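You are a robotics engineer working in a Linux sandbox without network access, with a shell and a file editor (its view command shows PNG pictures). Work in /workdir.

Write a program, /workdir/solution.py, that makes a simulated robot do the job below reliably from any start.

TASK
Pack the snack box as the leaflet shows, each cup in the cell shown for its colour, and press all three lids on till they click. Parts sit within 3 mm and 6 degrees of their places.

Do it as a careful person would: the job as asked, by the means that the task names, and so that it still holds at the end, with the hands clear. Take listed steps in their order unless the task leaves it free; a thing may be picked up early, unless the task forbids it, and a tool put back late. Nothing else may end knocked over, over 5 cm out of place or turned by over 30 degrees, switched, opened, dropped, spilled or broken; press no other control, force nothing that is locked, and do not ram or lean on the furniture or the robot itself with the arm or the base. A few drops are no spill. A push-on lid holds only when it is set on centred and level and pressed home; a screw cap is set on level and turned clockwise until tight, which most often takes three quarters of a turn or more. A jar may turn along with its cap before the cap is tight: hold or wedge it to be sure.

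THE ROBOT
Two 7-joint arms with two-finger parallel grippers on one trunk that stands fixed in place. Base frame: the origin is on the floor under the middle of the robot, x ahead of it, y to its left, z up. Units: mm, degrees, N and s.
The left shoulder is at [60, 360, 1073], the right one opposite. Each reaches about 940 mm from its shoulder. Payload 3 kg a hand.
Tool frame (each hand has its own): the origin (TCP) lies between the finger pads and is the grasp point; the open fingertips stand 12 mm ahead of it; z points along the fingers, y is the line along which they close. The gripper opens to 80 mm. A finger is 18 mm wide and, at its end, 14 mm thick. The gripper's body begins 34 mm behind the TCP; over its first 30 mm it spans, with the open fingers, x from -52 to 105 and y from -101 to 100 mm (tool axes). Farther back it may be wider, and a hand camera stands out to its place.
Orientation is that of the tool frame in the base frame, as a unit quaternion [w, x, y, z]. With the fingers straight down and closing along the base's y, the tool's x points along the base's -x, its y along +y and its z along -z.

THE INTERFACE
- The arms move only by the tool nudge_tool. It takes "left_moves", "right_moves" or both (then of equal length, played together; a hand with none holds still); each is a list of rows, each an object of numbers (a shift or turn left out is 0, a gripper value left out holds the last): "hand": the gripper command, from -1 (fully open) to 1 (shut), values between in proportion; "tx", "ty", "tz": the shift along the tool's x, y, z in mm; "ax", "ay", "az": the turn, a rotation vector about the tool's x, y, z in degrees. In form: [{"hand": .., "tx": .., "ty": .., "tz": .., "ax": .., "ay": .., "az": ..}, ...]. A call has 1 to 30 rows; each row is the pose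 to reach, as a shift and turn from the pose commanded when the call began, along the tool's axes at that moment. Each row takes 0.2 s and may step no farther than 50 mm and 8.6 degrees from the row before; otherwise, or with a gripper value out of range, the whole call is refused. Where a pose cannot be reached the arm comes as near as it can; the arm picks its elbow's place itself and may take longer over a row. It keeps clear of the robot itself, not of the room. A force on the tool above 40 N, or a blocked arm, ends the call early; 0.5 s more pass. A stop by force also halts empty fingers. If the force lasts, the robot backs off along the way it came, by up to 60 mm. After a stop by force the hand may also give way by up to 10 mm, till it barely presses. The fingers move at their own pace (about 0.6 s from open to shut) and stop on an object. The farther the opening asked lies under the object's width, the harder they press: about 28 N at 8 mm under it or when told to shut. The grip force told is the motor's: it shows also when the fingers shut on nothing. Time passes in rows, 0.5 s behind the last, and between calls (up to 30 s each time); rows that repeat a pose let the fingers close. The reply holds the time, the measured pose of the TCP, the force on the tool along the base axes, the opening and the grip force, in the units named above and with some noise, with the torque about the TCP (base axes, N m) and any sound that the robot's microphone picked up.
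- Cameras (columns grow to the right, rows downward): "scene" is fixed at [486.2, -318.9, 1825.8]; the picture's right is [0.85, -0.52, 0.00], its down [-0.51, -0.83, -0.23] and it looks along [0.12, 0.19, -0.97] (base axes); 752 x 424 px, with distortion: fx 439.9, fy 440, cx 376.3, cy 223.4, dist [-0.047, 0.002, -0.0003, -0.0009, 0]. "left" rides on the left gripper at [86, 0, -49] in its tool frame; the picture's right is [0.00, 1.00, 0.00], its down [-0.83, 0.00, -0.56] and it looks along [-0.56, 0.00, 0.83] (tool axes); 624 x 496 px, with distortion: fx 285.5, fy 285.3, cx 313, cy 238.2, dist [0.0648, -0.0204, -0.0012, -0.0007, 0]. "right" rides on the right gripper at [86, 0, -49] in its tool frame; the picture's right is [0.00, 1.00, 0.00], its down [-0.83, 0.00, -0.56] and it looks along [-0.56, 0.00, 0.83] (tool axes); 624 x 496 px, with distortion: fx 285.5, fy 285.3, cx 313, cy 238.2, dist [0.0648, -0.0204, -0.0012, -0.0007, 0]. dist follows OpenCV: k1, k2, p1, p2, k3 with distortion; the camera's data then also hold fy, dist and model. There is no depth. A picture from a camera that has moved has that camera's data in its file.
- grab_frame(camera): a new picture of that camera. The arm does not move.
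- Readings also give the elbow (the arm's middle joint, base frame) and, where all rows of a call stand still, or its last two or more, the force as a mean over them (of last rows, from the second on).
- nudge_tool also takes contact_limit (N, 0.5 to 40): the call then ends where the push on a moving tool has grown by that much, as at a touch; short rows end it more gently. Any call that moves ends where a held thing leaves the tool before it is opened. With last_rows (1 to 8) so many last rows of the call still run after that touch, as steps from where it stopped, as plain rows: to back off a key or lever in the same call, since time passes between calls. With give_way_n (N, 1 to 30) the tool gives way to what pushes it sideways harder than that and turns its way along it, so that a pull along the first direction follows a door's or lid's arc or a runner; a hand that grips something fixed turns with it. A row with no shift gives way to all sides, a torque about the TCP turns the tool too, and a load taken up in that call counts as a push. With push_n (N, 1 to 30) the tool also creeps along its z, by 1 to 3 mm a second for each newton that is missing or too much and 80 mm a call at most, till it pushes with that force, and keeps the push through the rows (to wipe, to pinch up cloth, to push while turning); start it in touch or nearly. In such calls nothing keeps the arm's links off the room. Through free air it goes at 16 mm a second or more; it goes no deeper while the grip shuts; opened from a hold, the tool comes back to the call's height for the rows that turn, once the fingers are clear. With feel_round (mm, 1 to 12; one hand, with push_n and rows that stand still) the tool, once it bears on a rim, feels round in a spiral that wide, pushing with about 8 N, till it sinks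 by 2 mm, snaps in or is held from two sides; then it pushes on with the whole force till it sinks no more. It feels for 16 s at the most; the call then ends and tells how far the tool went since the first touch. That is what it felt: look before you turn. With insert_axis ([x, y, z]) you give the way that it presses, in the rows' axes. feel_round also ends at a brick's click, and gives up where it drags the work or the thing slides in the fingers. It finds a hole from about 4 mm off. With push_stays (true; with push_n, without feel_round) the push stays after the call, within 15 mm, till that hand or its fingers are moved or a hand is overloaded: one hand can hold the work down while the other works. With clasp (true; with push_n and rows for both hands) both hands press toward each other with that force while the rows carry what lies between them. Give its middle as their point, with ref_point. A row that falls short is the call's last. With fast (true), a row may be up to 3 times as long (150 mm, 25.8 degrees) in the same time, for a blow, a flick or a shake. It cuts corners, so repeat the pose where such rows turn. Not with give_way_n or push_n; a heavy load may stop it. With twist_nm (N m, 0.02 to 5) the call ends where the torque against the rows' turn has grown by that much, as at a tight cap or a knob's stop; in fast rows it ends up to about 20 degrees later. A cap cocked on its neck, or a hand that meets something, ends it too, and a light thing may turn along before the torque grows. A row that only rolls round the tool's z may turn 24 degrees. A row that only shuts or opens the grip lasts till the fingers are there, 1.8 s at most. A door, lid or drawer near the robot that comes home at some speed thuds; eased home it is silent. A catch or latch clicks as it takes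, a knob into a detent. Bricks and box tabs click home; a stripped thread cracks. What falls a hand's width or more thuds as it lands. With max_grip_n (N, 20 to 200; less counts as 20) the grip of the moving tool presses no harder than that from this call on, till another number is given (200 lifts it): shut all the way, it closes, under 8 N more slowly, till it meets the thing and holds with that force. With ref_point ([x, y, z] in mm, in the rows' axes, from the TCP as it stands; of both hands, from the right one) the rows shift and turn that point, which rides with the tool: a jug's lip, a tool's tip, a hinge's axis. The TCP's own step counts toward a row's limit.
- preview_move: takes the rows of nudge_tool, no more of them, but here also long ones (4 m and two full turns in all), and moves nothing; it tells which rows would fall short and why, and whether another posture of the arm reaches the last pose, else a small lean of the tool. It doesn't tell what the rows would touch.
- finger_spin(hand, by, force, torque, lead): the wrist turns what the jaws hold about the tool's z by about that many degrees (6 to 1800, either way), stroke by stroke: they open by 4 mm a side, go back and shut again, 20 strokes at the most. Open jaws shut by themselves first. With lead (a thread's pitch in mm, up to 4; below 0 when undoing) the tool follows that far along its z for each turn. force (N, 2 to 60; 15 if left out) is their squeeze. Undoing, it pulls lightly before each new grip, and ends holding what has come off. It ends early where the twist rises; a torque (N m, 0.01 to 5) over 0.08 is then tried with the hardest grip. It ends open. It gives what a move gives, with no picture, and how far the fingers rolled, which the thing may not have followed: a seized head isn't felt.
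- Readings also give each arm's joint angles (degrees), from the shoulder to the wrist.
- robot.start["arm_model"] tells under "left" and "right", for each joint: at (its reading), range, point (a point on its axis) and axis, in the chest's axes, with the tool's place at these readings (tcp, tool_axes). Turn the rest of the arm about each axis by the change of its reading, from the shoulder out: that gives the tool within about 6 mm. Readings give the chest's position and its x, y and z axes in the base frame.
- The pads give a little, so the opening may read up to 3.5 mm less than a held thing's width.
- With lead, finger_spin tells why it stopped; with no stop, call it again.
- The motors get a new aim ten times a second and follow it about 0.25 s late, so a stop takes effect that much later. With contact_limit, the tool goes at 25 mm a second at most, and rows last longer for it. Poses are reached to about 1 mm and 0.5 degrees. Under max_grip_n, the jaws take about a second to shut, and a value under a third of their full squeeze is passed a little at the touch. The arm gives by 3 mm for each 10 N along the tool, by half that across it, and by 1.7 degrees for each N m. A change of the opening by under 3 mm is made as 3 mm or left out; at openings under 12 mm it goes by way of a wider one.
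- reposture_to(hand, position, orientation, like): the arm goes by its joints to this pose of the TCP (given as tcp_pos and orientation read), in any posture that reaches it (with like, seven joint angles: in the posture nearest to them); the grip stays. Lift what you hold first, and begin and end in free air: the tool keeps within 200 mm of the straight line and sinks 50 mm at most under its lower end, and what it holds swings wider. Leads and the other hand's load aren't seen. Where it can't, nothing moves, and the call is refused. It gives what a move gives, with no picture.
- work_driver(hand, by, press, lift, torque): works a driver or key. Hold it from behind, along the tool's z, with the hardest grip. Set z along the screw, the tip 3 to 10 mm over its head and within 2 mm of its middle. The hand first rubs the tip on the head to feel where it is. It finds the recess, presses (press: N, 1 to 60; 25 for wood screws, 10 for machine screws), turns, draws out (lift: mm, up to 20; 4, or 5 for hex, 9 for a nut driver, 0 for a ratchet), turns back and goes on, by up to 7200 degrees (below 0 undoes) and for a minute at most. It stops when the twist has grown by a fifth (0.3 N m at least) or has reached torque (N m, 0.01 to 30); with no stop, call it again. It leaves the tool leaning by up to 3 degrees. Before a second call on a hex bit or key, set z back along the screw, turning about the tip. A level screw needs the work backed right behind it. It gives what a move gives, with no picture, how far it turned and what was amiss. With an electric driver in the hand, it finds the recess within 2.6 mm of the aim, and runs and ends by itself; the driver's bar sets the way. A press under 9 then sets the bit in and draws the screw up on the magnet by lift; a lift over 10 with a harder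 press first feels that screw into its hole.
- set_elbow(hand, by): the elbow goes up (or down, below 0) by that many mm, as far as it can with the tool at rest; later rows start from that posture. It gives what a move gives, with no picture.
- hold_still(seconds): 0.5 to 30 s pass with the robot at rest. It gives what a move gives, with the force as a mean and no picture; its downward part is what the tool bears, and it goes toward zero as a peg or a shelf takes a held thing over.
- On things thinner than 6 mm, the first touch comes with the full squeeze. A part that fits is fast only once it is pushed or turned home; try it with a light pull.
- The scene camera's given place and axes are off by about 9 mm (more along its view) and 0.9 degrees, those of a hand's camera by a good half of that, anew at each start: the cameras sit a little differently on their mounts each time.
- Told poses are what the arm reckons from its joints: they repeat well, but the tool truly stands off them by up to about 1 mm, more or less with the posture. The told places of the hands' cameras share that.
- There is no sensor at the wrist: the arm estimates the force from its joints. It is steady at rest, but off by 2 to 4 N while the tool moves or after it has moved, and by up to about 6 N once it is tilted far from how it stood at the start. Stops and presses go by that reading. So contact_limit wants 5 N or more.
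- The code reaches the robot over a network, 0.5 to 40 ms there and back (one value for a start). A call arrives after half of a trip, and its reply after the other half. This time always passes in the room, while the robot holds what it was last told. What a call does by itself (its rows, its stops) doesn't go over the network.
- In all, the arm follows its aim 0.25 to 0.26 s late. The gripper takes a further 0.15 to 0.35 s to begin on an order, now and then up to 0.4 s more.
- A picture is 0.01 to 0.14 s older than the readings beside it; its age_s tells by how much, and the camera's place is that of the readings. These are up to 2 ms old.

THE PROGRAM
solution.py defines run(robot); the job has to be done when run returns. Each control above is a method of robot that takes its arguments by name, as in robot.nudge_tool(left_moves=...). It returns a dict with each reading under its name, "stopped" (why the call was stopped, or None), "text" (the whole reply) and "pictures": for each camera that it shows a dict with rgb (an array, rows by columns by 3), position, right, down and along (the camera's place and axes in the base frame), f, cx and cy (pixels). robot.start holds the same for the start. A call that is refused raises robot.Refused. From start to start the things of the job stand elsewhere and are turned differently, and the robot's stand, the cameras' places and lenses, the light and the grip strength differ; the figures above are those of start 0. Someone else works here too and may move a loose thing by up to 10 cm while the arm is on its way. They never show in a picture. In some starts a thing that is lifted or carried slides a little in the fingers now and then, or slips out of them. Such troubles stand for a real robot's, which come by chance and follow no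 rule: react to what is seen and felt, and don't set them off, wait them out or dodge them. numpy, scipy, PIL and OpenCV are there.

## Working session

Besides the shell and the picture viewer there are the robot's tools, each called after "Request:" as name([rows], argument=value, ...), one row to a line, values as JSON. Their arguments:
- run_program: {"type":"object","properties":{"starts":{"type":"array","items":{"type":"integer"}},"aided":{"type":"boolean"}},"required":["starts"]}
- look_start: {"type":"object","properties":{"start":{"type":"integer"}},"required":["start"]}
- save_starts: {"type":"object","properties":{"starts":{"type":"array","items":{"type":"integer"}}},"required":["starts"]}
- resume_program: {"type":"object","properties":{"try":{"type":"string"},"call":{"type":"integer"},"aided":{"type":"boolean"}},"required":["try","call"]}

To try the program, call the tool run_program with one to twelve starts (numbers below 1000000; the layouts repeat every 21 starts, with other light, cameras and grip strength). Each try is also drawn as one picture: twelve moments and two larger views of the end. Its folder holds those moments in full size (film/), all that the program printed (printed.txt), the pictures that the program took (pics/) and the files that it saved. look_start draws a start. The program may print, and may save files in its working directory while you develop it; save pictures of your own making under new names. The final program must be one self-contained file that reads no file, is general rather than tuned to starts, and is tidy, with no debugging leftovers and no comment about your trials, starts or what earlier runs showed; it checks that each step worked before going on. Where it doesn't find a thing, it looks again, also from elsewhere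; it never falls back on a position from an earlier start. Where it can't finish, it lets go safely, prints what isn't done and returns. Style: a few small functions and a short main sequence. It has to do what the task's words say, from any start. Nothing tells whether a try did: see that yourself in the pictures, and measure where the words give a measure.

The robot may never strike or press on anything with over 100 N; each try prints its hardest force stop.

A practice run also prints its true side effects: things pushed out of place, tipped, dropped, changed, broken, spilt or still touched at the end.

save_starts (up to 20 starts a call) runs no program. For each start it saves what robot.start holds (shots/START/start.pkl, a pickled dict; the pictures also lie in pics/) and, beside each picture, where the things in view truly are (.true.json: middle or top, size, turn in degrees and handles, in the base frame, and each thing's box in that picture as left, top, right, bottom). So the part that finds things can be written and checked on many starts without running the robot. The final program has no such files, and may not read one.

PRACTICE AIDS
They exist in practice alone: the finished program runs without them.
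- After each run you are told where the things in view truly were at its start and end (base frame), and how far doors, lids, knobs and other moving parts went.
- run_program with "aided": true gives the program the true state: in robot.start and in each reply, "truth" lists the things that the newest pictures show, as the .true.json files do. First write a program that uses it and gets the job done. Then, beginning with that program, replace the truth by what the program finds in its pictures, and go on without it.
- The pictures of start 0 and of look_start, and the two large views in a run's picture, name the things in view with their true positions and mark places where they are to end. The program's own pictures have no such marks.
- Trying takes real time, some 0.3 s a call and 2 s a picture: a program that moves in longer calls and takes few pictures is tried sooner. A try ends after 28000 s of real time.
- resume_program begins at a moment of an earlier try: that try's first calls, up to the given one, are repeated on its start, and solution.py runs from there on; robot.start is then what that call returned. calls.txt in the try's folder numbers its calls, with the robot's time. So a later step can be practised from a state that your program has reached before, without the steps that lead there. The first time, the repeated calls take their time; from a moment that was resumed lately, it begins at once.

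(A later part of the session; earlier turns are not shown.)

```bash
cd /workdir && sed -n 420,900p solution.py
```

```text
    """Poses at which the pictures show a part standing at about that height, each with its belief."""
    poses = [settle(kind, T, views) for T in candidates(kind, views, middle, radius, flat(0, 0, foot))]
    found = [(belief(kind, T, views), T) for T in poses if kind is BOX or abs(T[2, 3] - foot) < 14]
    return sorted([item for item in found if item[0] > .62], key=lambda item: -item[0])


def stray_poses(kind, views, middle, radius):
    """Poses that a part may have come to: standing or lying, on the table or on other things."""
    leaning = [pose(turn=(lean, 0, 0)) for lean in (-40, 40) if kind in DIVIDERS]
    for rest, ground in product([np.eye(4)] + [kind.lying] * (kind not in LIDS) + leaning, (4, 30, 56)):
        turns = [0] if kind not in CUPS else [0, 180] if tilt(rest) < 45 else [0, 90, 180, 270]
        for T, turn in product(candidates(kind, views, middle, radius, raised(rest, TABLE + ground)), turns):
            T = T @ kind.middle @ pose(turn=(0, turn, 0))
            yield settle(kind, fit(kind, T @ inv(kind.middle), views, [15] * 6, (20, 14, 10, 6, 4), T), views)


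def right_way_up(kind, T, views):
    """Of the two poses with this outline, the upright one, or for a fallen divider the one that has
    the notches where the pictures do."""
    def filled(T):
        return np.nansum([view.overhead("white", apply(T, [kind.notches])) for view in views])

    both = T, T @ pose((0, 0, kind.height), (180, 0, 0))
    return T if kind in CUPS else min(both, key=filled if kind.notches and tilt(T) > 20 else tilt)


def in_sight(view, kind, T):
    corners = view.project(apply(T, np.vstack(kind.pieces)))
    return sample(view.open, corners[None]).mean() > .45


def covers(kind, T, point, margin=15):
    """Whether a point lies in the part or just beside it."""
    half = (*np.vstack(kind.pieces).max(0)[:2], kind.height / 2)
    return np.all(abs(apply(inv(T @ kind.middle), point)) < np.add(half, margin))


# ---------------------------------------------------------------- moving

ROW = ("tx", "ty", "tz", "ax", "ay", "az")
CLEAR = TABLE + 82  # all that stands on the table ends below this height
AIM = 34  # the camera looks across the fingers at this angle
TURNS = (0, -60, -120, -170, 60)  # ways to look, from the arm's own bearing
SPAN = 712  # the wrist gets this far from the shoulder
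HAND, PALM = np.vstack(hand_pieces(80)), np.vstack(hand_pieces(80)[6:])


class Arm:
    """One arm with its gripper and camera."""

    def __init__(self, robot, side):
        self.robot, self.side, self.sign = robot, side, 1 if side == "left" else -1
        self.read(robot.start)
        picture, camera = robot.start["pictures"][side], np.eye(4)
        camera[:3] = np.transpose([picture[key] for key in ("right", "down", "along", "position")])
        self.mount = pose(*screw(inv(self.pose) @ camera).reshape(2, 3))
        self.shoulder = np.add(robot.start["chest position"], robot.start["arm_model"][side]["point"][1])
        self.aim, self.load, self.calibrated, self.clicked = self.pose, None, False, False
        self.far, self.wall, self.balance = np.inf, -np.inf, None

    def read(self, reply):
        w, x, y, z = reply[f"{self.side}_orientation"]
        turn = Rotation.from_quat([x, y, z, w]).as_rotvec(degrees=True)
        self.pose = pose(reply[f"{self.side}_tcp_pos"], turn)
        self.opening, self.elbow = reply[f"{self.side}_opening"], np.array(reply[f"{self.side}_elbow"])
        self.joints = reply[f"{self.side}_joint angles"]

    def call(self, control, **arguments):
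        """Use one of the robot's controls and take in the readings."""
        try:
            reply = control(**arguments)
        except self.robot.Refused as refusal:
            raise Trouble(f"a move was refused: {refusal}") from None
        self.read(reply)
        return reply

    def send(self, rows, **options):
        """Play rows; True where they ended at a touch that was asked for."""
        reply = self.call(self.robot.nudge_tool, **{f"{self.side}_moves": rows}, **options)
        stop = reply["stopped"] or ""
        aim = self.aim @ pose(*np.reshape([rows[-1].get(key, 0) for key in ROW], (2, 3)))
        trust = 1 if stop or gap(aim, self.pose) > 3 or "push_n" in options else .2
        self.aim = aim @ pose(*screw(inv(aim) @ self.pose).reshape(2, 3) * trust)
        self.clicked |= "snap" in str(reply.get("heard"))
        if self.load and ("left the tool" in stop or self.opening < max(self.load.width - 5, 1.2)):
            self.load = None
            raise Trouble(f"it slipped out of the {self.side} hand", self.pose[:3, 3])
        if stop and "as was asked" not in stop:
            raise Trouble(stop)
        return bool(stop)

    def wrist(self, T):
        """The wrist's middle, from the shoulder, its axis and the forearm's direction at this pose."""
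        flange = T[:3, 3] - 207 * T[:3, 2] - self.shoulder
        axis = unit(np.cross((0, 0, 1), flange))
        for _ in range(3):
            hub = flange - 88 * np.cross(T[:3, 2], axis)
            span, level = norm(hub), norm(hub[:2])
            bend = .21 + np.arccos(min(1, (span ** 2 + 393 ** 2 - 327 ** 2) / (2 * 393 * span)))
            slope = np.arctan2(hub[2], level) - bend
            forearm = np.array([*hub[:2] / level * np.cos(slope), np.sin(slope)])
            axis = unit(np.cross(forearm, T[:3, 2]))
        return hub, axis, forearm

    def twist(self, T):
        """The last joint's angle from the middle of its range."""
        across = self.wrist(T)[1] @ T[:3, :3]
        return wrap(np.degrees(np.arctan2(-across[0], across[1])) + 45 * self.sign)

    def bearing(self, point):
        return azimuth(point[:2] - self.shoulder[:2])

    def strain(self, T):
        """How far a pose lies beyond easy reach or past the parts, toward the leaflet or the wall."""
        x, y, z = apply(T, HAND).T
        hub, axis, forearm = self.wrist(T)
        bend, swivel = np.degrees(np.arccos(np.clip(
            [forearm @ T[:3, 2], axis @ unit(np.cross((0, 0, 1), hub))], -1, 1)))
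        return np.clip([norm(hub) - SPAN, (310 - norm(hub)) / 2, abs(self.twist(T)) - 150, 1.5 * (24 - bend),
                        swivel - 110, max(x - .8 * (z - TABLE)) - self.far, self.wall - min(y)], 0, None).sum()

    def drawn_in(self, T, span):
        """The nearest pose at which the wrist is no farther out than that."""
        hub = self.wrist(T)[0]
        return pose(-unit(hub) * (1, 1, 0) * 1.1 * max(0, norm(hub) - span)) @ T

    def path(self, start, goal, pace):
        """Poses on the straight way to a goal, turning about the vertical the way the wrist can."""
        goal = self.drawn_in(goal, SPAN + 12)
        way = goal[:3, 3] - start[:3, 3]
        _, _, z, w = Rotation.from_matrix((goal @ inv(start))[:3, :3]).as_quat()
        swing = wrap(2 * np.degrees(np.arctan2(z, w)), self.twist(goal) - self.twist(start))
        lean = screw(inv(flat(0, 0, 0, swing) @ start) @ goal)[3:]
        angle = abs(swing) + norm(lean)
        count = 1 + int(max(norm(way) / pace + angle / 16, angle / 8))
        for part in np.arange(1, count) / count:
            T = flat(0, 0, 0, swing * part) @ start @ pose(turn=lean * part)
            T[:3, 3] = start[:3, 3] + way * part
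            yield self.drawn_in(T, SPAN + 4)
        yield from (goal, goal)

    def move(self, goal, pace=40, **options):
        """Go straight to a pose, pace mm to a row; True where a touch ended the move."""
        for _ in range(5):
            rows = [dict(zip(ROW, screw(inv(self.aim) @ T).tolist())) for T in self.path(self.aim, goal, pace)]
            if self.send(rows[:21], **options):
                return True
            if len(rows) <= 21:
                break
        return False

    def reach(self, goal, pace=15):
        """Move, and check that the hand got there."""
        self.move(goal, pace)
        if gap(self.pose, goal) > 3.5:
            raise Trouble(f"the {self.side} arm falls short of a pose")

    def lifted(self, T):
        """That pose, high enough for the hand and its load to pass over the table's things."""
        points = np.vstack([HAND, apply(self.load.held, np.vstack(self.load.kind.body))]) if self.load else HAND
        return raised(T, max(0, CLEAR - apply(T, points)[:, 2].min()))

    def travel(self, goal):
        """Go to a pose over the table's things, and keep the elbow up and the wrist unflipped there."""
        near = gap(self.aim, pose((*goal[:2, 3], self.aim[2, 3])) @ pose(turn=screw(goal)[3:])) < 20
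        for T in [] if near else [self.lifted(self.aim), self.lifted(goal)]:
            if min(gap(T, self.aim), gap(T, goal)) > 2:
                self.move(T, 25 if self.load else 40)
        self.move(goal, 25 if self.load else 40)
        if abs(np.cross(unit(self.wrist(goal)[0] * (1, 1, 0)), self.elbow - self.shoulder)[2]) > 45:
            with suppress(Trouble):
                self.call(self.robot.set_elbow, hand=self.side, by=100)
            self.aim = self.pose
        if abs(self.joints[4]) > 125 or self.joints[5] < 0:
            self.unwind(goal)

    def unwind(self, goal):
        """Bring a wrist that has flipped over back to its usual posture."""
        high = raised(self.lifted(goal), 80)
        self.move(raised(self.aim, 80))
        x, y, z, w = Rotation.from_matrix(high[:3, :3]).as_quat()
        with suppress(Trouble):
            self.call(self.robot.reposture_to, hand=self.side, position=high[:3, 3].tolist(),
                      orientation=[w, x, y, z], like=list(self.robot.start[f"{self.side}_joint angles"]))
        self.aim = self.pose
        self.move(goal, 25)

    def grip(self, opening):
        self.load = None
        self.send([{"hand": float(np.clip(1 - opening / 40, -1, 1))}] * 3)

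    def look(self):
        return View(self.robot.grab_frame(camera=self.side)["pictures"][self.side], self)

    def vantage(self, point, distance, turns=TURNS, steepest=10):
        """A steep view of a point that is in easy reach."""
        def view(turn, slant):
            T = down(point, self.bearing(point) + turn * self.sign, AIM - slant)
            return pose(point - apply(T @ self.mount, (0, 0, distance + max(0, slant - AIM) * 5))) @ T

        def cost(choice):
            T = view(*choice)
            return (self.strain(T) + choice[1] + abs(self.twist(T) - self.twist(self.aim)) / 30
                    + max(0, 360 - norm(self.wrist(T)[0])) / 4)

        return self.drawn_in(view(*min(product(turns, range(steepest, 65, 5)), key=cost)), SPAN)

    def look_from(self, T):
        if self.opening < 75:
            self.move(self.lifted(self.aim))
            self.grip(80)
        self.travel(T)
        return self.look()


# ---------------------------------------------------------------- the table

class Bench:
    """Both arms and what they have found out about the table."""

    def __init__(self, robot):
        self.left, self.right = self.arms = Arm(robot, "left"), Arm(robot, "right")
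        self.box, self.looker, self.last_seen = None, None, None
        self.loose, self.packed, self.tried, self.dragged, self.ledges = [], [], [], [], []

    def home(self, arm):
        """A pose out of the other arm's way, with the box in view."""
        x, y = (620, 0) if self.box is None else self.box[:2, 3]
        return down((max(540, x - 60), y + 20 + 350 * arm.sign, TABLE + 230), -90 * arm.sign, -12)

    def other(self, arm):
        return self.left if arm is self.right else self.right

    def use(self, arm):
        """Take the other arm out of this one's way."""
        other = self.other(arm)
        if gap(self.home(other), other.pose) > 30:
            other.travel(self.home(other))
        return arm

    def arm_for(self, point):
        return self.use(self.left if point[1] > self.box[1, 3] else self.right)

    def things(self):
        return [(BOX, self.box)] + self.loose + [(step.kind, self.box @ step.slot) for step in self.packed]

    def obstacles(self):
        return np.vstack([apply(T, edges(kind.body)) for kind, T in self.things()] + self.ledges)


def box_shift(bench, view, least=.5):
    """Where the picture shows the box, if that is close to where it stood."""
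    T = fit(BOX, bench.box, [view], (3, 3, 0, 0, 0, 1), (8, 5, 3, 2, 2))
    return T if view.arm.calibrated and support(view, BOX, T) > least else None


def find_box(bench, arm):
    """Look for the box where it was last seen, then from farther away."""
    spots = [(650, 0, 380), (520, 0, 380), (780, 0, 380), (650, 150 * arm.sign, 380)]
    if bench.box is not None:
        spots.insert(0, (*bench.box[:2, 3], 230))
    for x, y, distance in spots:
        view = arm.look_from(arm.vantage(np.array([x, y, TABLE + 40]), distance))
        T = None if bench.box is None else box_shift(bench, view)
        for T in [T] if T is not None else [T for _, T in detect(BOX, [view], (x, y), 350, TABLE)]:
            ahead = -90 if bench.box is None else heading(bench.box)
            bench.box = flat(*T[:2, 3], TABLE, heading(T) + 180 * (abs(wrap(heading(T) - ahead)) > 90))
            bench.looker = arm
            return view
    raise Lost("the box is not to be seen")


def calibrate(bench, arm):
    """Find how the camera sits on the hand from several views of the box."""
    told = arm.mount
    for _ in range(3):
        find_box(bench, bench.use(arm))
        middle = apply(bench.box, (0, 0, 40))
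        aside = apply(flat(0, 0, 0, arm.bearing(middle)), (0, 100, 0))
        views = [arm.look_from(arm.vantage(middle + side * aside, distance, [turn], slant))
                 for turn, slant, distance, side in (
                     (60, 20, 210, 0), (0, 34, 300, 0), (0, 20, 250, 1), (0, 20, 250, -1),
                     (0, 4, 190, 0), (-60, 20, 210, 0), (-120, 14, 230, 0), (-170, 20, 210, 0))]
        box, arm.mount = align(
            BOX, views, lambda x: (bench.box @ flat(*x[:2], 0, x[2]), told @ pose(x[3:6], x[6:])),
            (15, 15, 3, 6, 6, 12, 1, 1, 1), (30, 20, 12, 8, 5, 3, 2, 2))
        if min(support(view, BOX, box) for view in views) > .6:
            bench.box, arm.calibrated = box, True
            return
        arm.mount = told
    raise Lost(f"the {arm.side} camera's pictures of the box do not agree")


def survey(bench, arm, middle):
    """Pictures of this arm's side of the table."""
    bench.use(arm)
    return [arm.look_from(arm.vantage(np.array([middle[0] + x, middle[1] + y * arm.sign, TABLE]), 330, [0]))
            for x, y in ((-80, 220), (-60, 340), (120, 340), (100, 220))]


def take_stock(bench, views, middle):
    """Note the loose parts in both arms' pictures: the surest ones, and no more than the job takes."""
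    wanted = [step.kind for step in STEPS]
    found = [(share, kind, T) for arm in bench.arms for kind in dict.fromkeys(wanted)
             for share, T in detect(kind, views[arm], middle + (30, 290 * arm.sign), 380, TABLE + TRAY)
             if on_table(views[arm], T)]
    for _, kind, T in sorted(found, key=lambda item: -item[0]):
        if kind in wanted and not any(covers(*thing, centre(kind, T), 5) for thing in bench.things()):
            wanted.remove(kind)
            bench.loose.append((kind, T))


def on_table(views, T, margin=-20):
    """Whether a pose lies that far within the table's top as the pictures show it."""
    grid = table_grid(T[:2, 3], 300, 10, TABLE)
    wood = np.nan_to_num([view.overhead("wood", grid) for view in views]).mean(0) > .3
    hull = cv2.convexHull(grid[wood][:, :2].astype(np.float32)) if wood.sum() > 2 else None
    return hull is not None and cv2.pointPolygonTest(hull, tuple(T[:2, 3]), True) > margin


# ---------------------------------------------------------------- making the box reachable

def overreach(bench, box):
    """How far the box's cells lie beyond the reach of upright hands."""
    cells = apply(box, list(product((-67, 67), (-34, 34), [0])))
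    return max(0, max(norm((cells - arm.shoulder)[:, :2], axis=1).max() for arm in bench.arms) - 775)


def crowding(box, points):
    """How much room is missing for a hand between the box and these points."""
    return max(0, 70 - (abs(apply(inv(box), points)[:, :2]) - (107, 74)).max(1).min())


def free_place(bench, views, part=((0, 0, 0),)):
    """The nearest pose of the box, on bare table and away from that part, at which both arms reach all its cells."""
    grid = table_grid(bench.box[:2, 3], 450, 5, TABLE)
    seen = np.nan_to_num([view.overhead("wood", grid) for view in views]).max(0)
    under_box = np.all(abs(apply(inv(bench.box), grid)[..., :2]) < (122, 89), axis=2)
    taken = cv2.medianBlur(((seen < .5) & ~under_box).astype(np.float32), 3)
    foot = np.array(list(product(np.linspace(-116, 116, 30), np.linspace(-83, 83, 22), [0])))

    def cost(step):
        stages = [pose((step[0] * share, step[1] * share, 0)) @ bench.box @ flat(0, 0, 0, step[2] * share)
                  for share in (.5, 1)]
        blocked = sum(sample(taken, (apply(T, foot) - grid[0, 0])[None, :, :2] / 5).sum() for T in stages)
        return (overreach(bench, stages[1]) + .6 * crowding(stages[1], part) + 1.5 * blocked
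                + .15 * norm(step[:2]) + .4 * abs(step[2]))

    x, y, turn = min(product(range(-250, 60, 10), range(-120, 121, 10), (-24, -12, 0, 12, 24)), key=cost)
    return pose((x, y, 0)) @ bench.box @ flat(0, 0, 0, turn)


def bring_box(bench, goal):
    """Slide the box to a pose, holding it by its wall."""
    holds = [down((x, y, BOX.tips + 12), yaw + flip) for flip in (0, 180)
             for x, y, yaw in ((0, 67.5, 0), (0, -67.5, 0), (100.5, 30, 90), (-100.5, -30, 90),
                               (100.5, -30, 90), (-100.5, 30, 90))]

    def cost(choice):
        arm, grasp = choice
        return sum(10 * arm.strain(raised(T @ grasp, 30)) + abs(arm.twist(T @ grasp)) / 30
                   + (T @ grasp)[0, 3] / 30 + abs(grasp[0, 3]) / 30 for T in (bench.box, goal))

    arm, grasp = min(product(bench.arms, holds), key=cost)
    find_box(bench, bench.use(arm))
    arm.travel(raised(bench.box @ grasp, 30))
    arm.grip(34)
    if not arm.move(bench.box @ grasp, 6, contact_limit=7):
        arm.grip(0)
        arm.move(raised(goal @ grasp, .5), 10, contact_limit=12)
        bench.box = flat(*(arm.pose @ inv(grasp))[:2, 3], TABLE, heading(arm.pose @ inv(grasp)))
        arm.grip(24)
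    arm.move(raised(arm.aim, 40))
    find_box(bench, arm)


def prepare(bench):
    """Find the box and the parts, bring the box within reach and calibrate the cameras on it."""
    first = find_box(bench, bench.use(bench.left))
    middle = bench.box[:2, 3]
    views = {arm: survey(bench, arm, middle) for arm in bench.arms}
    goal = free_place(bench, [first] + views[bench.left] + views[bench.right])
    for _ in range(3):
        if overreach(bench, bench.box) - overreach(bench, goal) > 12:
            bring_box(bench, goal)
    for arm in bench.arms:
        calibrate(bench, arm)
    take_stock(bench, views, middle)
    x, y, _ = np.transpose([T[:3, 3] for _, T in bench.things()])
    for arm in bench.arms:
        arm.far, arm.wall = max(*x, x[0] + 110) + 60, min(y) - 110


# ---------------------------------------------------------------- choosing a hold

HOPELESS = 200  # no hold is tried that costs more


def edges(pieces):
    """Points along the rims and sides of prisms."""
    points = []
    for piece in pieces:
        rings = piece.reshape(2, -1, 3)
        for a, b in zip(rings.swapaxes(0, 1), np.roll(rings, 1, axis=1).swapaxes(0, 1)):
            rims = np.linspace(a, b, 1 + int(norm(a[1] - b[1]) / 4), endpoint=False)
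            points.append(np.linspace(rims[:, 0], rims[:, 1], 3).reshape(-1, 3))
    return np.vstack(points)


def ledges(view, kind, T):
    """Points on the trays round a part that has come to lie on the bare table."""
    corners, grid = apply(T, np.vstack(kind.body)), table_grid(T[:2, 3], 240, 3, TABLE + TRAY)
    if corners[:, 2].min() > TABLE + TRAY / 2:
        return []
    bare = np.nan_to_num([view.overhead(colour, grid) for colour in ("wood", "white", kind.colour)], nan=1).max(0)
    tray = cv2.medianBlur((bare < .3).astype(np.uint8), 3)
    cv2.fillConvexPoly(tray, cv2.convexHull(np.int32((corners - grid[0, 0])[:, :2] / 3 + .5)), 0)
    inner = cv2.erode(tray, np.ones((3, 3)))
    inner[::4, ::4] = 0
    return [grid[tray > inner]]


def clearance(hand, opening, obstacles):
    """The hand's least distance from the obstacles on its way in, negative where it hits one."""
    points = apply(inv(hand), obstacles[norm(obstacles - hand[:3, 3], axis=1) < 160])
    return min(np.maximum(piece.min(0) - (0, 0, 50) - points, points - piece.max(0)).max(1).min(initial=50)
               for piece in hand_pieces(opening))


def awkwardness(bench, arm, hand, opening, obstacles):
    """What speaks against bringing the fingers to this pose, an earlier failure there included."""
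    hub, axis, _ = arm.wrist(hand)
    offsets = obstacles - arm.shoulder - hub
    along = offsets @ axis
    wrist = np.maximum(norm(offsets - np.outer(along, axis), axis=1) - 60, abs(along - 37) - 100).min()
    body = apply(hand, PALM)[:, 2].min() - TABLE - TRAY
    room = min(wrist, body, clearance(hand, opening, obstacles))
    unlike = [norm(hand[:3, 3] - T[:3, 3]) + 40 * norm(np.cross(hand[:3, 1], T[:3, 1])) for T in bench.tried]
    return (4 * arm.strain(hand) + 15 * max(0, norm(hub) - SPAN - 8) + abs(arm.twist(hand)) / 90
            + 3 * max(0, 6 - room) + 20 * max(0, 2 - room) + sum(max(0, 50 - 2 * distance) for distance in unlike))


def hold(kind, pitch=0, aside=0):
    """The hand's pose on a part that it holds from above."""
    return down((-aside, 0, kind.tips + overhang(pitch)), 0, pitch)


def overhang(pitch):
    """How far the fingertips of a pitched hand reach below its grasp point."""
    return 12 * np.cos(np.radians(pitch)) + 9 * abs(np.sin(np.radians(pitch)))


def plan_drop(arm, kind, held, place):
    """What the best turn of the part in its place costs, and that turn."""
    def cost(turn):
        hand = place @ turn @ inv(held)
        return 3 * arm.strain(hand) + abs(wrap(heading(hand) - arm.bearing(hand[:3, 3]))) / 30

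    best = min((flat(0, 0, 0, turn) for turn in ((45, 135, 225, 315) if kind.round else (0, 180))), key=cost)
    return cost(best), best


def top_holds(bench, arm, step, asides=(0,)):
    """Holds from above, each with what it costs to set the part down with it."""
    kind = step.kind
    holds = [(hold(kind, pitch, aside), .3 * pitch + abs(aside) / 4)
             for pitch in range(0, 45 if kind.round else 25, 5) for aside in asides]
    return [(grasp, cost + plan_drop(arm, kind, inv(grasp), bench.box @ step.slot)[0]) for grasp, cost in holds]


def plan_grasp(bench, arm, step, T):
    """The best hold from above: its cost, the part's pose turned to suit it, and the hand's pose on that."""
    kind, obstacles = step.kind, bench.obstacles()

    def cost(choice):
        turn, (grasp, drop) = choice
        hand = T @ flat(0, 0, 0, turn) @ grasp
        return (awkwardness(bench, arm, hand, kind.width + 16, obstacles) + drop
                + 15 * abs(hand[2, 1]) + 15 * max(0, -hand[2, 0]))

    choice = min(product(range(0, 360, 10 if kind.round else 180), top_holds(bench, arm, step)), key=cost)
```

```bash
cd /workdir && sed -n 900,1402p solution.py
```

```text
    choice = min(product(range(0, 360, 10 if kind.round else 180), top_holds(bench, arm, step)), key=cost)
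    return cost(choice), T @ flat(0, 0, 0, choice[0]), choice[1][0]


def holds_on(kind, T):
    """Poses and widths at which a hand can close on a part: a fallen cup is taken near its foot,
    a lying divider by its long edges, and a leaning one is pinched at its top."""
    if not fallen(kind, T):
        return [(T @ flat(0, 0, 0, turn) @ hold(kind, pitch), kind.width)
                for turn in range(0, 360, 20 if kind.round else 180) for pitch in (0, 20)]
    ways = list(product((0, 180), (0, 15, 30)))
    if kind.round and tilt(T) > 150:
        return [(down(apply(T, (0, 0, 6)), yaw, pitch), 47) for yaw in range(0, 360, 20) for pitch in (0, 15)]
    if kind.round:
        return [(down(apply(T, (0, 0, 14)), azimuth(T[:3, 2]) + flip, pitch), 48) for flip, pitch in ways]
    holds = []
    for (flip, pitch), x in product(ways, (-56, -40, 40, 56) + ((-85, 85) if kind is LONG else (-20, 20))):
        low, high = sorted(apply(T, [(x, 0, 0), (x, 0, kind.height)]), key=lambda end: end[2])
        if high[2] - low[2] < 21:
            tips, width = (*(low + high)[:2] / 2, low[2] - 4.5), norm((high - low)[:2])
        else:
            tips, width = high + (low - high) * 4.5 / (high - low)[2] - (0, 0, 4.5), kind.width
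        holds.append((raised(down(tips, azimuth(T[:3, 0]) + flip, pitch), overhang(pitch)), width))
    return holds


def easiest_hold(bench, arm, kind, T, obstacles):
    """Its cost, the hand's pose and the width."""
    return min(((awkwardness(bench, arm, hand, width + 14, obstacles), hand, width)
                for hand, width in holds_on(kind, T)), key=lambda choice: choice[0])


def plan_drag(bench, arm, kind, T, view):
    """What it costs to draw a part to where it can be held, the shut hand's pose on it, and the shift."""
    obstacles, middle, points = bench.obstacles(), centre(kind, T), apply(T, edges(kind.body))
    frame = flat(*middle[:2], TABLE + 4, azimuth(T[:3, 2]) + 90 if fallen(kind, T) else heading(T))
    rest = frame @ kind.lying if fallen(kind, T) else frame
    half, lowest = abs(apply(inv(frame), points)[:, :2]).max(0), points[:, 2].min()
    asides = ([frame[:3, 0] * half[0] * part for part in (0, .5, -.5)] if kind in DIVIDERS
              else [unit((arm.shoulder - middle) * (1, 1, 0)) * by for by in {0, 20 * (kind is DIP_LID)}])
    touches = [(backed(down(middle + aside, heading(frame) + yaw, pitch), 12), norm(aside) / 2 + pitch / 5)
               for aside, yaw, pitch in product(asides, range(0, 360, 30), (0, 20, 35))]
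    touches = sorted(touches, key=lambda touch: awkwardness(bench, arm, touch[0], 0, obstacles) + touch[1])[:6]
    higher = obstacles[abs(obstacles[:, 2] - lowest - 20) < 17]

    def overlap(shift):
        return (half - abs(apply(inv(frame), higher - shift)[:, :2])).min(1).max(initial=0)

    def plan(shift, then):
        stages = np.vstack([np.linspace(0, shift, 9), np.linspace(shift, shift + then, 4)])
        efforts = [sum(awkwardness(bench, arm, pose(shift * part) @ hand, 0, obstacles) for part in (0, 1)) + extra
                   for hand, extra in touches]
        stuck = [unit(shift) @ unit(way) for start, way in bench.dragged if norm(start - middle) < 12]
        ends = [pose(shift * part + then) @ rest for part in (.6, 1)]  # the part may lag behind the fingers
        cost = (sum(easiest_hold(bench, arm, kind, end, obstacles)[0] for end in ends) / 2 + min(efforts)
                + 4 * sum(max(0, overlap(stage) - overlap(0)) for stage in stages)
                + norm(shift) / 5 + norm(then) / 2 + 100 * np.sum(np.clip(stuck, 0, 1) ** 3))
        return cost, touches[np.argmin(efforts)][0], shift

    ways = [(apply(flat(0, 0, 0, yaw), (length, 0, 0)), np.zeros(3))
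            for yaw in range(0, 360, 24) for length in (35, 60, 90)]
    if kind in DIVIDERS:  # out of a gap lengthwise, to be drawn sideways after that
        ways += [(frame[:3, 0] * x, frame[:3, 1] * y) for x in (-130, -90, -50, 50, 90, 130) for y in (-35, 35)]
    return min((plan(*way) for way in ways if on_table([view], pose(middle + sum(way)), 25)),
               key=lambda plan: plan[0], default=(np.inf, None, None))


def meetings(bench, giver, side, grasp):
    """Poses of a part in the air at which the two holds lean apart, each toward its own arm."""
    across = unit(grasp[:3, 2] - side[:3, 2]) * giver.sign
    up = (side[:3, 0] + grasp[:3, 0]) / 20 - grasp[:3, 2] - side[:3, 2]
    up = unit(up - across * (across @ up))
    turn = np.eye(4)
    turn[:3, :3] = np.cross(across, up), across, up
    return [flat(x, bench.box[1, 3] + y * giver.sign, TABLE + 190, yaw) @ pose(turn=(0, lean, 0)) @ turn
            for x, y, yaw, lean in product((560, 620), (0, 110), (-30, 0, 30), (0, 20))]


def plan_handover(bench, giver, step, T):
    """The best handover: its cost, the first hold and its width, the second hold and its turn, where they meet."""
    kind, taker, obstacles = step.kind, bench.other(giver), bench.obstacles()
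    holds = top_holds(bench, taker, step, [0] + [18, -18] * (kind in DIVIDERS) + [35, -35] * (kind is SHORT))
    sides = [(awkwardness(bench, giver, hand, width + 14, obstacles), inv(T) @ hand, width)
             for hand, width in holds_on(kind, T) if width > 10]
    pairs = []
    for first, side, width in sorted(sides, key=lambda item: item[0])[:20]:
        fingers = apply(side, edges(hand_pieces(width + 16)))
        turns = azimuth(side[:3, 1]) + np.arange(0, 360, 90) if kind.round else (0, 180)
        for (grasp, drop), turn in product(holds, [flat(0, 0, 0, turn) for turn in turns]):
            room = clearance(turn @ grasp, kind.width + 16, fingers)
            if room > 3:
                pairs.append((first + drop + max(0, 10 - room) + 10 * abs(side[2, 2]), side, width, grasp, turn))
    plans = [(cost + 4 * giver.strain(at @ side) + 4 * taker.strain(at @ turn @ grasp)
              + taker.strain(backed(at @ turn @ grasp, 110)), side, width, grasp, turn, at)
             for cost, side, width, grasp, turn in sorted(pairs, key=lambda pair: pair[0])[:80]
             for at in meetings(bench, giver, side, turn @ grasp)]

    def with_carry(plan):
        cost, side, *_, at = plan
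        return cost + max(map(giver.strain, giver.path(raised(T @ side, 110), at @ side, 100)))

    return min(sorted(plans, key=lambda plan: plan[0])[:300], key=with_carry, default=[np.inf])


# ---------------------------------------------------------------- finding and picking

@dataclass
class Load:
    """A part in the fingers: its pose in the tool frame, and the hand's pose that puts it back."""
    kind: Kind
    width: float
    held: np.ndarray
    source: np.ndarray


@dataclass(eq=False)
class Step:
    """A part, its place in the box's frame, and from how far above that it is let go."""
    kind: Kind
    slot: np.ndarray
    drop: float = 1
    pot: "Step" = None
    clicked: bool = False
    error: tuple = (0, 0)

    @property
    def aim(self):
        """Where the part is taken: a dip lid goes to its pot as that was last seen."""
        return pose((*self.pot.error, 0)) @ self.slot if self.pot else self.slot


def strays(bench, kind, views, middle, radius):
    """Poses of parts of this kind that are not yet accounted for, each with how likely it is the lost one."""
    for view, (other, T) in product(views, bench.things()[1:]):
        if other.colour == kind.colour:
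            view.hide(other.body, T, 9)
    return [(belief(kind, T, views) - norm(centre(kind, T) - bench.last_seen) / 2500
             - max(0, centre(kind, T)[0] - bench.left.far + 60) / 120, right_way_up(kind, T, views))
            for T in stray_poses(kind, views, middle, radius)
            if -4 < centre(kind, T)[2] - TABLE < 110 and on_table(views, T)]


def search(bench, kind):
    """Look for a part from three sides of the point where it was lost, then all over the table."""
    point, middle = bench.last_seen, bench.box[:2, 3]
    arm = bench.arm_for(point)
    views = [arm.look_from(arm.vantage(np.array([*point[:2], TABLE + 20]), 280, [turn], 15))
             for turn in (50, 0, -60)]
    found = strays(bench, kind, views, point, 250)
    for arm in (arm, bench.other(arm)):
        if all(item[0] < .72 for item in found):
            found += strays(bench, kind, survey(bench, arm, middle), middle + (30, 250 * arm.sign), 380)
    share, T = max(found, key=lambda item: item[0], default=(0, None))
    if share > .6:
        return T
    others = [item for item in bench.loose if item[0].colour != kind.colour]
    if len(others) == len(bench.loose):
        raise Lost(f"the {kind.name} is not to be seen")
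    bench.loose = others
    raise Trouble("it may lie on a part of its own colour")


def urgency(bench, kind, T):
    """Low for a part that is best taken first: near the box, on top of others, and not fallen over."""
    return norm(T[:2, 3] - bench.box[:2, 3]) - 10 * centre(kind, T)[2] + 450 * fallen(kind, T)


def locate(bench, kind):
    """The arm that is to fetch a part of this kind, its view of it and the part's pose."""
    known = [n for n, (other, _) in enumerate(bench.loose) if other is kind]
    if not known:
        raise Trouble("it has not been found yet", bench.box[:3, 3])
    _, guess = bench.loose.pop(min(known, key=lambda n: urgency(bench, *bench.loose[n])))
    bench.last_seen = centre(kind, guess)
    arm = bench.arm_for(bench.last_seen)
    if bench.looker is not arm:
        find_box(bench, arm)
    for turns in (TURNS, [50], [0], [-60]) if tilt(guess) > 20 else [TURNS]:
        view = arm.look_from(arm.vantage(bench.last_seen, 200 + kind.height / 2, turns))
        T = settle(kind, guess, [view], .5)
        if support(view, kind, T) > (.6 if kind is LID else .5):
            return arm, view, T
    raise Trouble("it is no longer where it was")


def seize(bench, arm, kind, T, grasp, width, first):
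    """Look at a part once more from close by and close the fingers on it."""
    arm.travel(backed(T @ grasp, 55))
    views, other = [first, arm.look()], bench.other(arm)
    for view in views:
        view.hide(hand_pieces(other.opening), other.pose)
    if other.load or covers(BOX, bench.box, T[:3, 3], 0):
        T = fit(kind, T, views, (2, 2, 2) + (2 if other.load else .5,) * 3, about=T @ kind.middle)
    else:
        T = settle(kind, T, views, 1)
    if min(support(view, kind, T) for view in views) < (.55 if kind is LID else .4 if tilt(T) < 20 else .25):
        raise Trouble("it is no longer where it was")
    goal = T @ grasp
    bench.tried.append(goal)
    arm.grip(width + (14 if fallen(kind, T) else 16))
    arm.reach(backed(goal, 50))
    touched = arm.move(goal, 2 if fallen(kind, T) else 4, contact_limit=7)
    if gap(arm.pose, goal) > 7:
        raise Trouble("the fingers did not get round it")
    if touched:
        arm.move(backed(arm.aim, -1.5))
    slack = 8 if fallen(kind, T) else 4
    with suppress(Trouble):  # fingertips that rest on the table may trip the force stop as they close
        arm.grip(width - slack - 5)
    if abs(arm.opening - width) > slack or arm.opening < 1.2:
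        raise Trouble("the fingers missed it")
    bench.tried.pop()
    arm.load = Load(kind, arm.opening, inv(grasp), goal)


def hand_over(bench, giver, kind, T, first, side, width, grasp, turn, meeting):
    """Take up a fallen part and pass it to the other hand, which takes it from its top."""
    taker = bench.other(giver)
    seize(bench, giver, kind, T, side, width, first)
    bench.tried.append(giver.aim)
    giver.move(raised(giver.aim, 110), 25)
    view = giver.look()
    lifted = fit(kind, view.hand @ inv(side), [view], (3, 1, 4, 10, 8, 2), (16, 10, 6, 4, 3, 2), view.hand)
    giver.travel(meeting @ side)
    held = giver.pose @ inv(view.hand) @ lifted @ turn
    seize(bench, taker, kind, held, grasp, kind.width, taker.look_from(backed(held @ grasp, 110)))
    taker.load.source = taker.drawn_in(flat(*centre(kind, T)[:2], TABLE + TRAY, heading(taker.aim)) @ grasp, SPAN)
    giver.grip(width + 16)
    giver.move(backed(giver.aim, 70), 20)
    return bench.use(taker)


def drag(bench, arm, hand, shift):
    """Set the shut fingers on a part that cannot be held where it is, and draw it aside."""
    bench.dragged.append((bench.last_seen, shift))
    arm.travel(raised(hand, 55))
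    arm.grip(0)
    arm.move(raised(hand, -10), 3, contact_limit=6)
    arm.move(raised(arm.aim, -2.5))
    arm.move(pose(shift) @ arm.aim, 5, push_n=5, contact_limit=22)
    arm.move(raised(arm.aim, 50), 15)


def lay_aside(bench, arm, kind, T, first, hand, width):
    """Lift a part out of a tight spot and lay it on bare table."""
    grid = table_grid(bench.box[:2, 3], 400, 10, TABLE)
    bare = np.nan_to_num(arm.look_from(arm.vantage(bench.box[:3, 3], 400)).overhead("wood", grid)) > .5
    room = 10 * cv2.distanceTransform(bare.astype(np.uint8), cv2.DIST_L2, 3).clip(0, 9)
    foot = (*centre(kind, T)[:2], apply(T, np.vstack(kind.body))[:, 2].min())
    spots = [(pose(spot - foot) @ hand, free) for spot, free in zip(grid[bare], room[bare]) if free > room.max() - 25]
    seize(bench, arm, kind, T, inv(T) @ hand, width, first)
    arm.load.source = min(spots, key=lambda spot: 2 * arm.strain(spot[0]) + gap(spot[0], hand) / 30 - spot[1])[0]


def make_room(bench, arm, points):
    """Slide the box away from a part that is beside it, as long as no cups keep the fingers off its wall."""
    if any(step.kind.round for step in bench.packed) or not 30 < crowding(bench.box, points) < 90:
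        return False
    goal = free_place(bench, [arm.look_from(arm.vantage(bench.box[:3, 3], 400))], points)
    if crowding(goal, points) > crowding(bench.box, points) - 15:
        return False
    bring_box(bench, goal)
    return True


def work_free(bench, arm, kind, T, view, cost, easy):
    """Do what helps with a part that is hard to take where it is; it has to be looked for anew after that."""
    effort, *grasp = easiest_hold(bench, arm, kind, T, bench.obstacles())
    if fallen(kind, T) and effort < min(30, cost - 50):
        lay_aside(bench, arm, kind, T, view, *grasp)
        raise Trouble("it had to be laid aside first")
    if cost > 80 and make_room(bench, arm, apply(T, edges(kind.body))):
        raise Trouble("the box had to be moved away from it")
    effort, *way = plan_drag(bench, arm, kind, T, view)
    if effort < HOPELESS and cost > min(effort + easy, HOPELESS):
        drag(bench, arm, *way)
        raise Trouble("it had to be drawn clear first", arm.pose[:3, 3])


def pick(bench, step):
    """Take the step's part; gives the arm that holds it."""
    kind = step.kind
    arm, view, T = locate(bench, kind)
    bench.ledges = ledges(view, kind, T)
    cost, *plan = (plan_handover if fallen(kind, T) else plan_grasp)(bench, arm, step, T)
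    easy = 40 if kind in DIVIDERS and tilt(T) > 20 else 120
    if cost > easy:
        work_free(bench, arm, kind, T, view, cost, easy)
    if cost > HOPELESS:
        raise Lost(f"the hands cannot get at the {kind.name}")
    if fallen(kind, T):
        return hand_over(bench, arm, kind, T, view, *plan)
    seize(bench, arm, kind, *plan, kind.width, view)
    return arm


# ---------------------------------------------------------------- placing

def box_in_place(bench, arm):
    """Whether the box stands where it did; the other hand looks where the load blocks the view."""
    own = arm.load.kind not in (BLOCK, LID)
    view = (arm if own else bench.other(arm)).look()
    view.hide(arm.load.kind.body, arm.pose @ arm.load.held, 14)
    if not own:
        view.hide(hand_pieces(arm.opening), arm.pose, 12)
    for step in bench.packed:
        if step.kind.round:
            view.hide(step.kind.body, bench.box @ step.slot)
    T = box_shift(bench, view, .5 if own else .25)
    if T is None or gap(T, bench.box) > 6:
        return False
    if own:
        bench.box = T
    return True


def way_in(arm, step, slot, held):
    """The hand's poses from over a place down to it. A divider dips one corner into its groove,
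    feels for the wall there and only then comes level."""
    depth = TABLE + RIM - slot[2, 3]
    if step.kind not in DIVIDERS:
        return [raised(slot, up) @ inv(held) for up in (depth + 20, step.drop)]
    half = step.kind.pieces[0][:, 0].max()
    ways = [[slot @ pose((end * (half + out), 0, up + 7), (0, end * lean, 0)) @ pose((-end * half, 0, -7)) @ inv(held)
             for out, up, lean in ((-.3, depth + 15, 6), (-.3, depth - 7, 6), (2.2, depth - 7, 6),
                                   (1.2, depth - 7, 6), (1.2, depth - 8, 0), (1.2, step.drop, 0))]
            for end in (1, -1)]
    return min(ways, key=lambda way: arm.strain(way[0]))


def lower(arm, step, slot):
    """Lower the load into a place; False where it lands on something on the way."""
    first, *way = way_in(arm, step, slot, arm.load.held)
    arm.reach(first)
    touched = any(arm.move(T, 2 if gap(T, arm.aim) < 24 else 4, contact_limit=7) for T in way)
    if touched and arm.pose[2, 3] - way[-1][2, 3] > (1.5 if step.kind is BLOCK else 20):
        arm.move(raised(arm.aim, max(0, first[2, 3] - arm.aim[2, 3])), 10)
        return False
    return True


def place(bench, arm, step):
    """Carry the load over its place and set it in, feeling about where it catches on an edge."""
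    slot = step.aim @ plan_drop(arm, step.kind, arm.load.held, bench.box @ step.slot)[1]
    over = raised(slot, RIM + 25 - slot[2, 3]) @ inv(arm.load.held)
    bench.use(arm).travel(bench.box @ over)
    if not box_in_place(bench, arm):
        find_box(bench, bench.use(bench.other(arm)))
        bench.use(arm).travel(bench.box @ over)
    arm.clicked = False
    if not any(lower(arm, step, bench.box @ slot @ pose((x, y, 0)))
               for x, y in ((0, 0), (0, 1.2), (0, -1.2), (2, 0), (-2, 0))):
        raise Trouble("it does not go into its place")
    bench.last_seen = arm.pose[:3, 3]
    release(arm)


def release(arm):
    arm.grip(arm.opening + (7 if arm.load and arm.load.kind is BLOCK else 10))
    arm.move(backed(arm.aim, 50), 15)


def let_go(bench):
    """Set down what a hand still holds, and lift the hands clear."""
    for arm in sorted(bench.arms, key=lambda arm: arm.load is not None):
        if arm.load:
            bench.use(arm).travel(raised(arm.load.source, 40))
            arm.move(raised(arm.load.source, -10), 4, contact_limit=7)
            bench.last_seen = arm.pose[:3, 3]
        if arm.opening < 75:
            release(arm)


def press(bench, arm, step):
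    """Push on a lid's middle with the shut fingers, harder and harder till it clicks."""
    T = down(apply(bench.box @ step.aim, (0, 0, step.kind.height + 12)), heading(arm.pose))
    arm.grip(0)
    arm.reach(raised(T, 14))
    arm.move(raised(T, -4), 1, contact_limit=5)
    for force in (10, 15, 20, 25, 30, 30):
        if not arm.clicked:
            arm.send([{}] * 6, push_n=force)
    step.clicked = arm.clicked
    arm.move(raised(T, 30), 15)
    if not step.clicked:
        raise Trouble("it did not click")


# ---------------------------------------------------------------- checking

def inspect(bench, arm, step):
    """A picture of a packed part, and its pose in the box's frame."""
    kind, T = step.kind, bench.box @ step.slot
    top, across = apply(T, (0, 0, kind.height)), (heading(T) + 90 - arm.bearing(T[:3, 3])) * arm.sign
    view = arm.look_from(arm.vantage(top, 200, (across, across + 180), 20) if kind in DIVIDERS
                         else arm.vantage(top, 200, steepest=0))
    box = box_shift(bench, view)
    if box is not None:
        bench.box, bench.looker = box, arm
    elif kind is not LID:
        view = find_box(bench, arm)
    spread = ((1, .3, 5, .3, 4, .3) if kind in DIVIDERS else (3, 3, 4, 3, 3, 3) if kind is BLOCK
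              else (3, 3, .5, .5, .5, 3))
    T = fit(kind, bench.box @ step.slot, [view], spread)
    return view, inv(bench.box) @ T


def seated(step, T):
    """Whether a pose in the box's frame is the step's place, near enough to be left or centred."""
    shift = T[:3, 3] - step.slot[:3, 3]
    square = step.kind.round or abs(wrap(2 * (heading(T) - heading(step.slot)))) < 10
    return max(abs(shift)) < 8 and shift[2] < 4 and tilt(T) < 5 and square


def recentre(bench, arm, step, T, view):
    """Slide a part to its cell's middle: a round one between the fingers, a block under their tips."""
    shift = -bench.box[:3, :2] @ step.error
    if step.kind is BLOCK:
        hands = [bench.box @ down((*T[:2, 3], DECK + 12), yaw) for yaw in (0, 180)]
        drag(bench, arm, min(hands, key=lambda hand: arm.strain(hand) + abs(arm.twist(hand)) / 30), shift)
    else:
        seize(bench, arm, step.kind, *plan_grasp(bench, arm, step, bench.box @ T)[1:], step.kind.width, view)
        arm.move(pose(shift) @ arm.aim, 1)
        release(arm)


def confirm(bench, arm, step):
    """Check that the part sits in its place, and centre it if it has play there."""
    kind, bench.last_seen = step.kind, apply(bench.box, step.slot[:3, 3])
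    for good in (1.3, 1.3, 1.8, 2.2, 2.8):
        view, T = inspect(bench, arm, step)
        if support(view, kind, bench.box @ T) < (.7 if kind.round else .4) or not seated(step, T):
            raise Trouble("it does not sit in its place")
        step.error = (T - step.slot)[:2, 3]
        if kind in SNUG or norm(step.error) < good:
            return
        recentre(bench, arm, step, T, view)
    raise Trouble("it does not stay in its cell's middle")


def account_for(bench, step, T):
    """Note a part that was found again: as loose, or as packed where it sits in a place of its kind."""
    for other in STEPS:
        if (other.kind is step.kind and other not in bench.packed and seated(other, inv(bench.box) @ T)
                and (other.clicked or other.kind not in LIDS)):
            return bench.packed.append(other)
    bench.loose.append((step.kind, T))


# ---------------------------------------------------------------- the job

def pack(bench, step):
    """Get one part into its place, finding it again after each mishap."""
    for attempt in range(15):
        try:
            if attempt:
                let_go(bench)
                account_for(bench, step, search(bench, step.kind))
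            if step in bench.packed:
                return None if step.kind in SNUG else confirm(bench, bench.arm_for(bench.last_seen), step)
            arm = pick(bench, step)
            place(bench, arm, step)
            if step.kind in LIDS:
                press(bench, arm, step)
            confirm(bench, arm, step)
            return bench.packed.append(step)
        except Trouble as trouble:
            print(f"{step.kind.name}: {trouble}")
            bench.last_seen = bench.last_seen if trouble.point is None else trouble.point
            bench.packed, bench.looker = [other for other in bench.packed if other is not step], None
    raise Lost(f"the {step.kind.name} could not be packed")


def stand_clear(bench):
    """End with empty hands, away from the box."""
    with suppress(Trouble):
        let_go(bench)
    for arm in bench.arms:
        with suppress(Trouble):
            arm.travel(bench.home(arm))


# the leaflet's steps in their order, with the places of its view from above
POTS = [Step(POT, flat(0, y, DECK)) for y in (33.3, -33.3)]
STEPS = ([Step(SHORT, flat(x, 0, FLOOR, 90)) for x in (33, -33)]
         + [Step(BLOCK, flat(x, 0, FLOOR, 90), drop) for x, drop in ((-66.3, 42), (0, 24), (66.3, 42))]
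         + [Step(LONG, flat(0, 0, DECK))]
         + [Step(kind, flat(x, y, DECK)) for kind, x, y in (
             (OLIVE, -66.3, 33.3), (CHEESE, 66.3, -33.3), (CUCUMBER, 66.3, 33.3), (PEPPER, -66.3, -33.3))]
         + POTS + [Step(DIP_LID, raised(pot.slot, 36), 2, pot) for pot in POTS]
         + [Step(LID, flat(0, 0, 45), 2)])


def run(robot):
    bench = Bench(robot)
    try:
        prepare(bench)
        for step in STEPS:
            pack(bench, step)
        print("The box is packed and all three lids have clicked.")
    except Exception as reason:
        print(f"Stopped: {reason}. Not done:", ", ".join(s.kind.name for s in STEPS if s not in bench.packed))
    stand_clear(bench)
```

Request:
run_program(starts=[41,62])

```text
start 41: the program ran to its end; ended at 792 s after 478 calls; force stops 0; side effects: none; picture: runs/028_start41/film.png
truly, at the start (base frame, mm): snack box middle [683.0, 13.0, 767.0], turned 108.0 degrees; cooling block middle [468.0, 404.0, 758.0], turned -66.0 degrees; cooling block middle [503.0, 305.0, 758.0], turned -90.0 degrees; cooling block middle [491.0, 171.0, 757.0], turned -20.0 degrees; short divider middle [510.0, -195.0, 772.0], turned 0.0 degrees; short divider middle [510.0, -235.0, 772.0], turned 0.0 degrees; long divider middle [550.0, -155.0, 762.0], turned 0.0 degrees; pepper cup middle [556.0, -380.0, 770.0], turned -90.0 degrees; cucumber cup middle [472.0, -297.0, 770.0], turned -90.0 degrees; cheese cup middle [556.0, -297.0, 770.0], turned -90.0 degrees; olive cup middle [449.0, -381.0, 770.0], turned -69.0 degrees; hummus pot middle [640.0, -297.0, 770.0], turned -90.0 degrees; hummus pot middle [659.0, -229.0, 770.0], turned -3.0 degrees; dip lid middle [761.0, -275.0, 754.0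], turned 117.0 degrees; dip lid middle [728.0, -380.0, 754.0], turned -90.0 degrees; snack box lid middle [675.0, 305.0, 778.0], turned -90.0 degrees
truly, at the end (base frame, mm): snack box middle [670.0, 16.0, 767.0], turned 108.0 degrees; cooling block middle [691.0, -47.0, 754.0], turned -72.0 degrees; cooling block middle [670.0, 16.0, 754.0], turned -72.0 degrees; cooling block middle [648.0, 80.0, 754.0], turned 108.0 degrees; short divider middle [680.0, -15.0, 768.0], turned 18.0 degrees; short divider middle [660.0, 48.0, 768.0], turned 18.0 degrees; long divider middle [670.0, 16.0, 778.0], turned 108.0 degrees; pepper cup middle [618.0, 69.0, 786.0], turned -77.0 degrees; cucumber cup middle [721.0, -35.0, 786.0], turned -87.0 degrees; cheese cup middle [658.0, -57.0, 786.0], turned -87.0 degrees; olive cup middle [682.0, 90.0, 786.0], turned -126.0 degrees; hummus pot middle [640.0, 7.0, 786.0], turned -77.0 degrees; hummus pot middle [702.0, 27.0, 786.0], turned 0.0 degrees; dip lid middle [702.0, 27.0, 805.0], turned 129.0 degrees; dip lid middle [640.0, 6.0, 806.0], turned -67.0 degrees; snack box lid middle [670.0, 16.0, 815.0], turned -72.0 degrees
box lid: it is no longer where it was
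The box is packed and all three lids have clicked.

start 62: the program ran to its end; ended at 769 s after 456 calls; force stops 0; side effects: none; picture: runs/028_start62/film.png
truly, at the start (base frame, mm): snack box middle [683.0, 13.0, 767.0], turned 108.0 degrees; cooling block middle [468.0, 404.0, 758.0], turned -66.0 degrees; cooling block middle [503.0, 305.0, 758.0], turned -90.0 degrees; cooling block middle [491.0, 171.0, 757.0], turned -20.0 degrees; short divider middle [510.0, -195.0, 772.0], turned 0.0 degrees; short divider middle [510.0, -235.0, 772.0], turned 0.0 degrees; long divider middle [550.0, -155.0, 762.0], turned 0.0 degrees; pepper cup middle [556.0, -380.0, 770.0], turned -90.0 degrees; cucumber cup middle [472.0, -297.0, 770.0], turned -90.0 degrees; cheese cup middle [556.0, -297.0, 770.0], turned -90.0 degrees; olive cup middle [449.0, -381.0, 770.0], turned -69.0 degrees; hummus pot middle [640.0, -297.0, 770.0], turned -90.0 degrees; hummus pot middle [659.0, -229.0, 770.0], turned -3.0 degrees; dip lid middle [761.0, -275.0, 754.0], turned 117.0 degrees; dip lid middle [728.0, -380.0, 754.0], turned -90.0 degrees; snack box lid middle [675.0, 305.0, 778.0], turned -90.0 degrees
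truly, at the end (base frame, mm): snack box middle [686.0, 15.0, 767.0], turned 108.0 degrees; cooling block middle [708.0, -49.0, 754.0], turned -72.0 degrees; cooling block middle [687.0, 15.0, 754.0], turned -71.0 degrees; cooling block middle [665.0, 77.0, 754.0], turned 109.0 degrees; short divider middle [696.0, -17.0, 768.0], turned 19.0 degrees; short divider middle [676.0, 46.0, 768.0], turned 19.0 degrees; long divider middle [686.0, 15.0, 778.0], turned 108.0 degrees; pepper cup middle [634.0, 68.0, 786.0], turned -76.0 degrees; cucumber cup middle [738.0, -36.0, 786.0], turned -87.0 degrees; cheese cup middle [676.0, -59.0, 786.0], turned -87.0 degrees; olive cup middle [697.0, 89.0, 786.0], turned -125.0 degrees; hummus pot middle [656.0, 5.0, 786.0], turned -76.0 degrees; hummus pot middle [717.0, 25.0, 786.0], turned 1.0 degrees; dip lid middle [717.0, 25.0, 805.0], turned 130.0 degrees; dip lid middle [656.0, 5.0, 806.0], turned -66.0 degrees; snack box lid middle [686.0, 15.0, 815.0], turned -72.0 degrees
cooling block: it is no longer where it was
The box is packed and all three lids have clicked.
```

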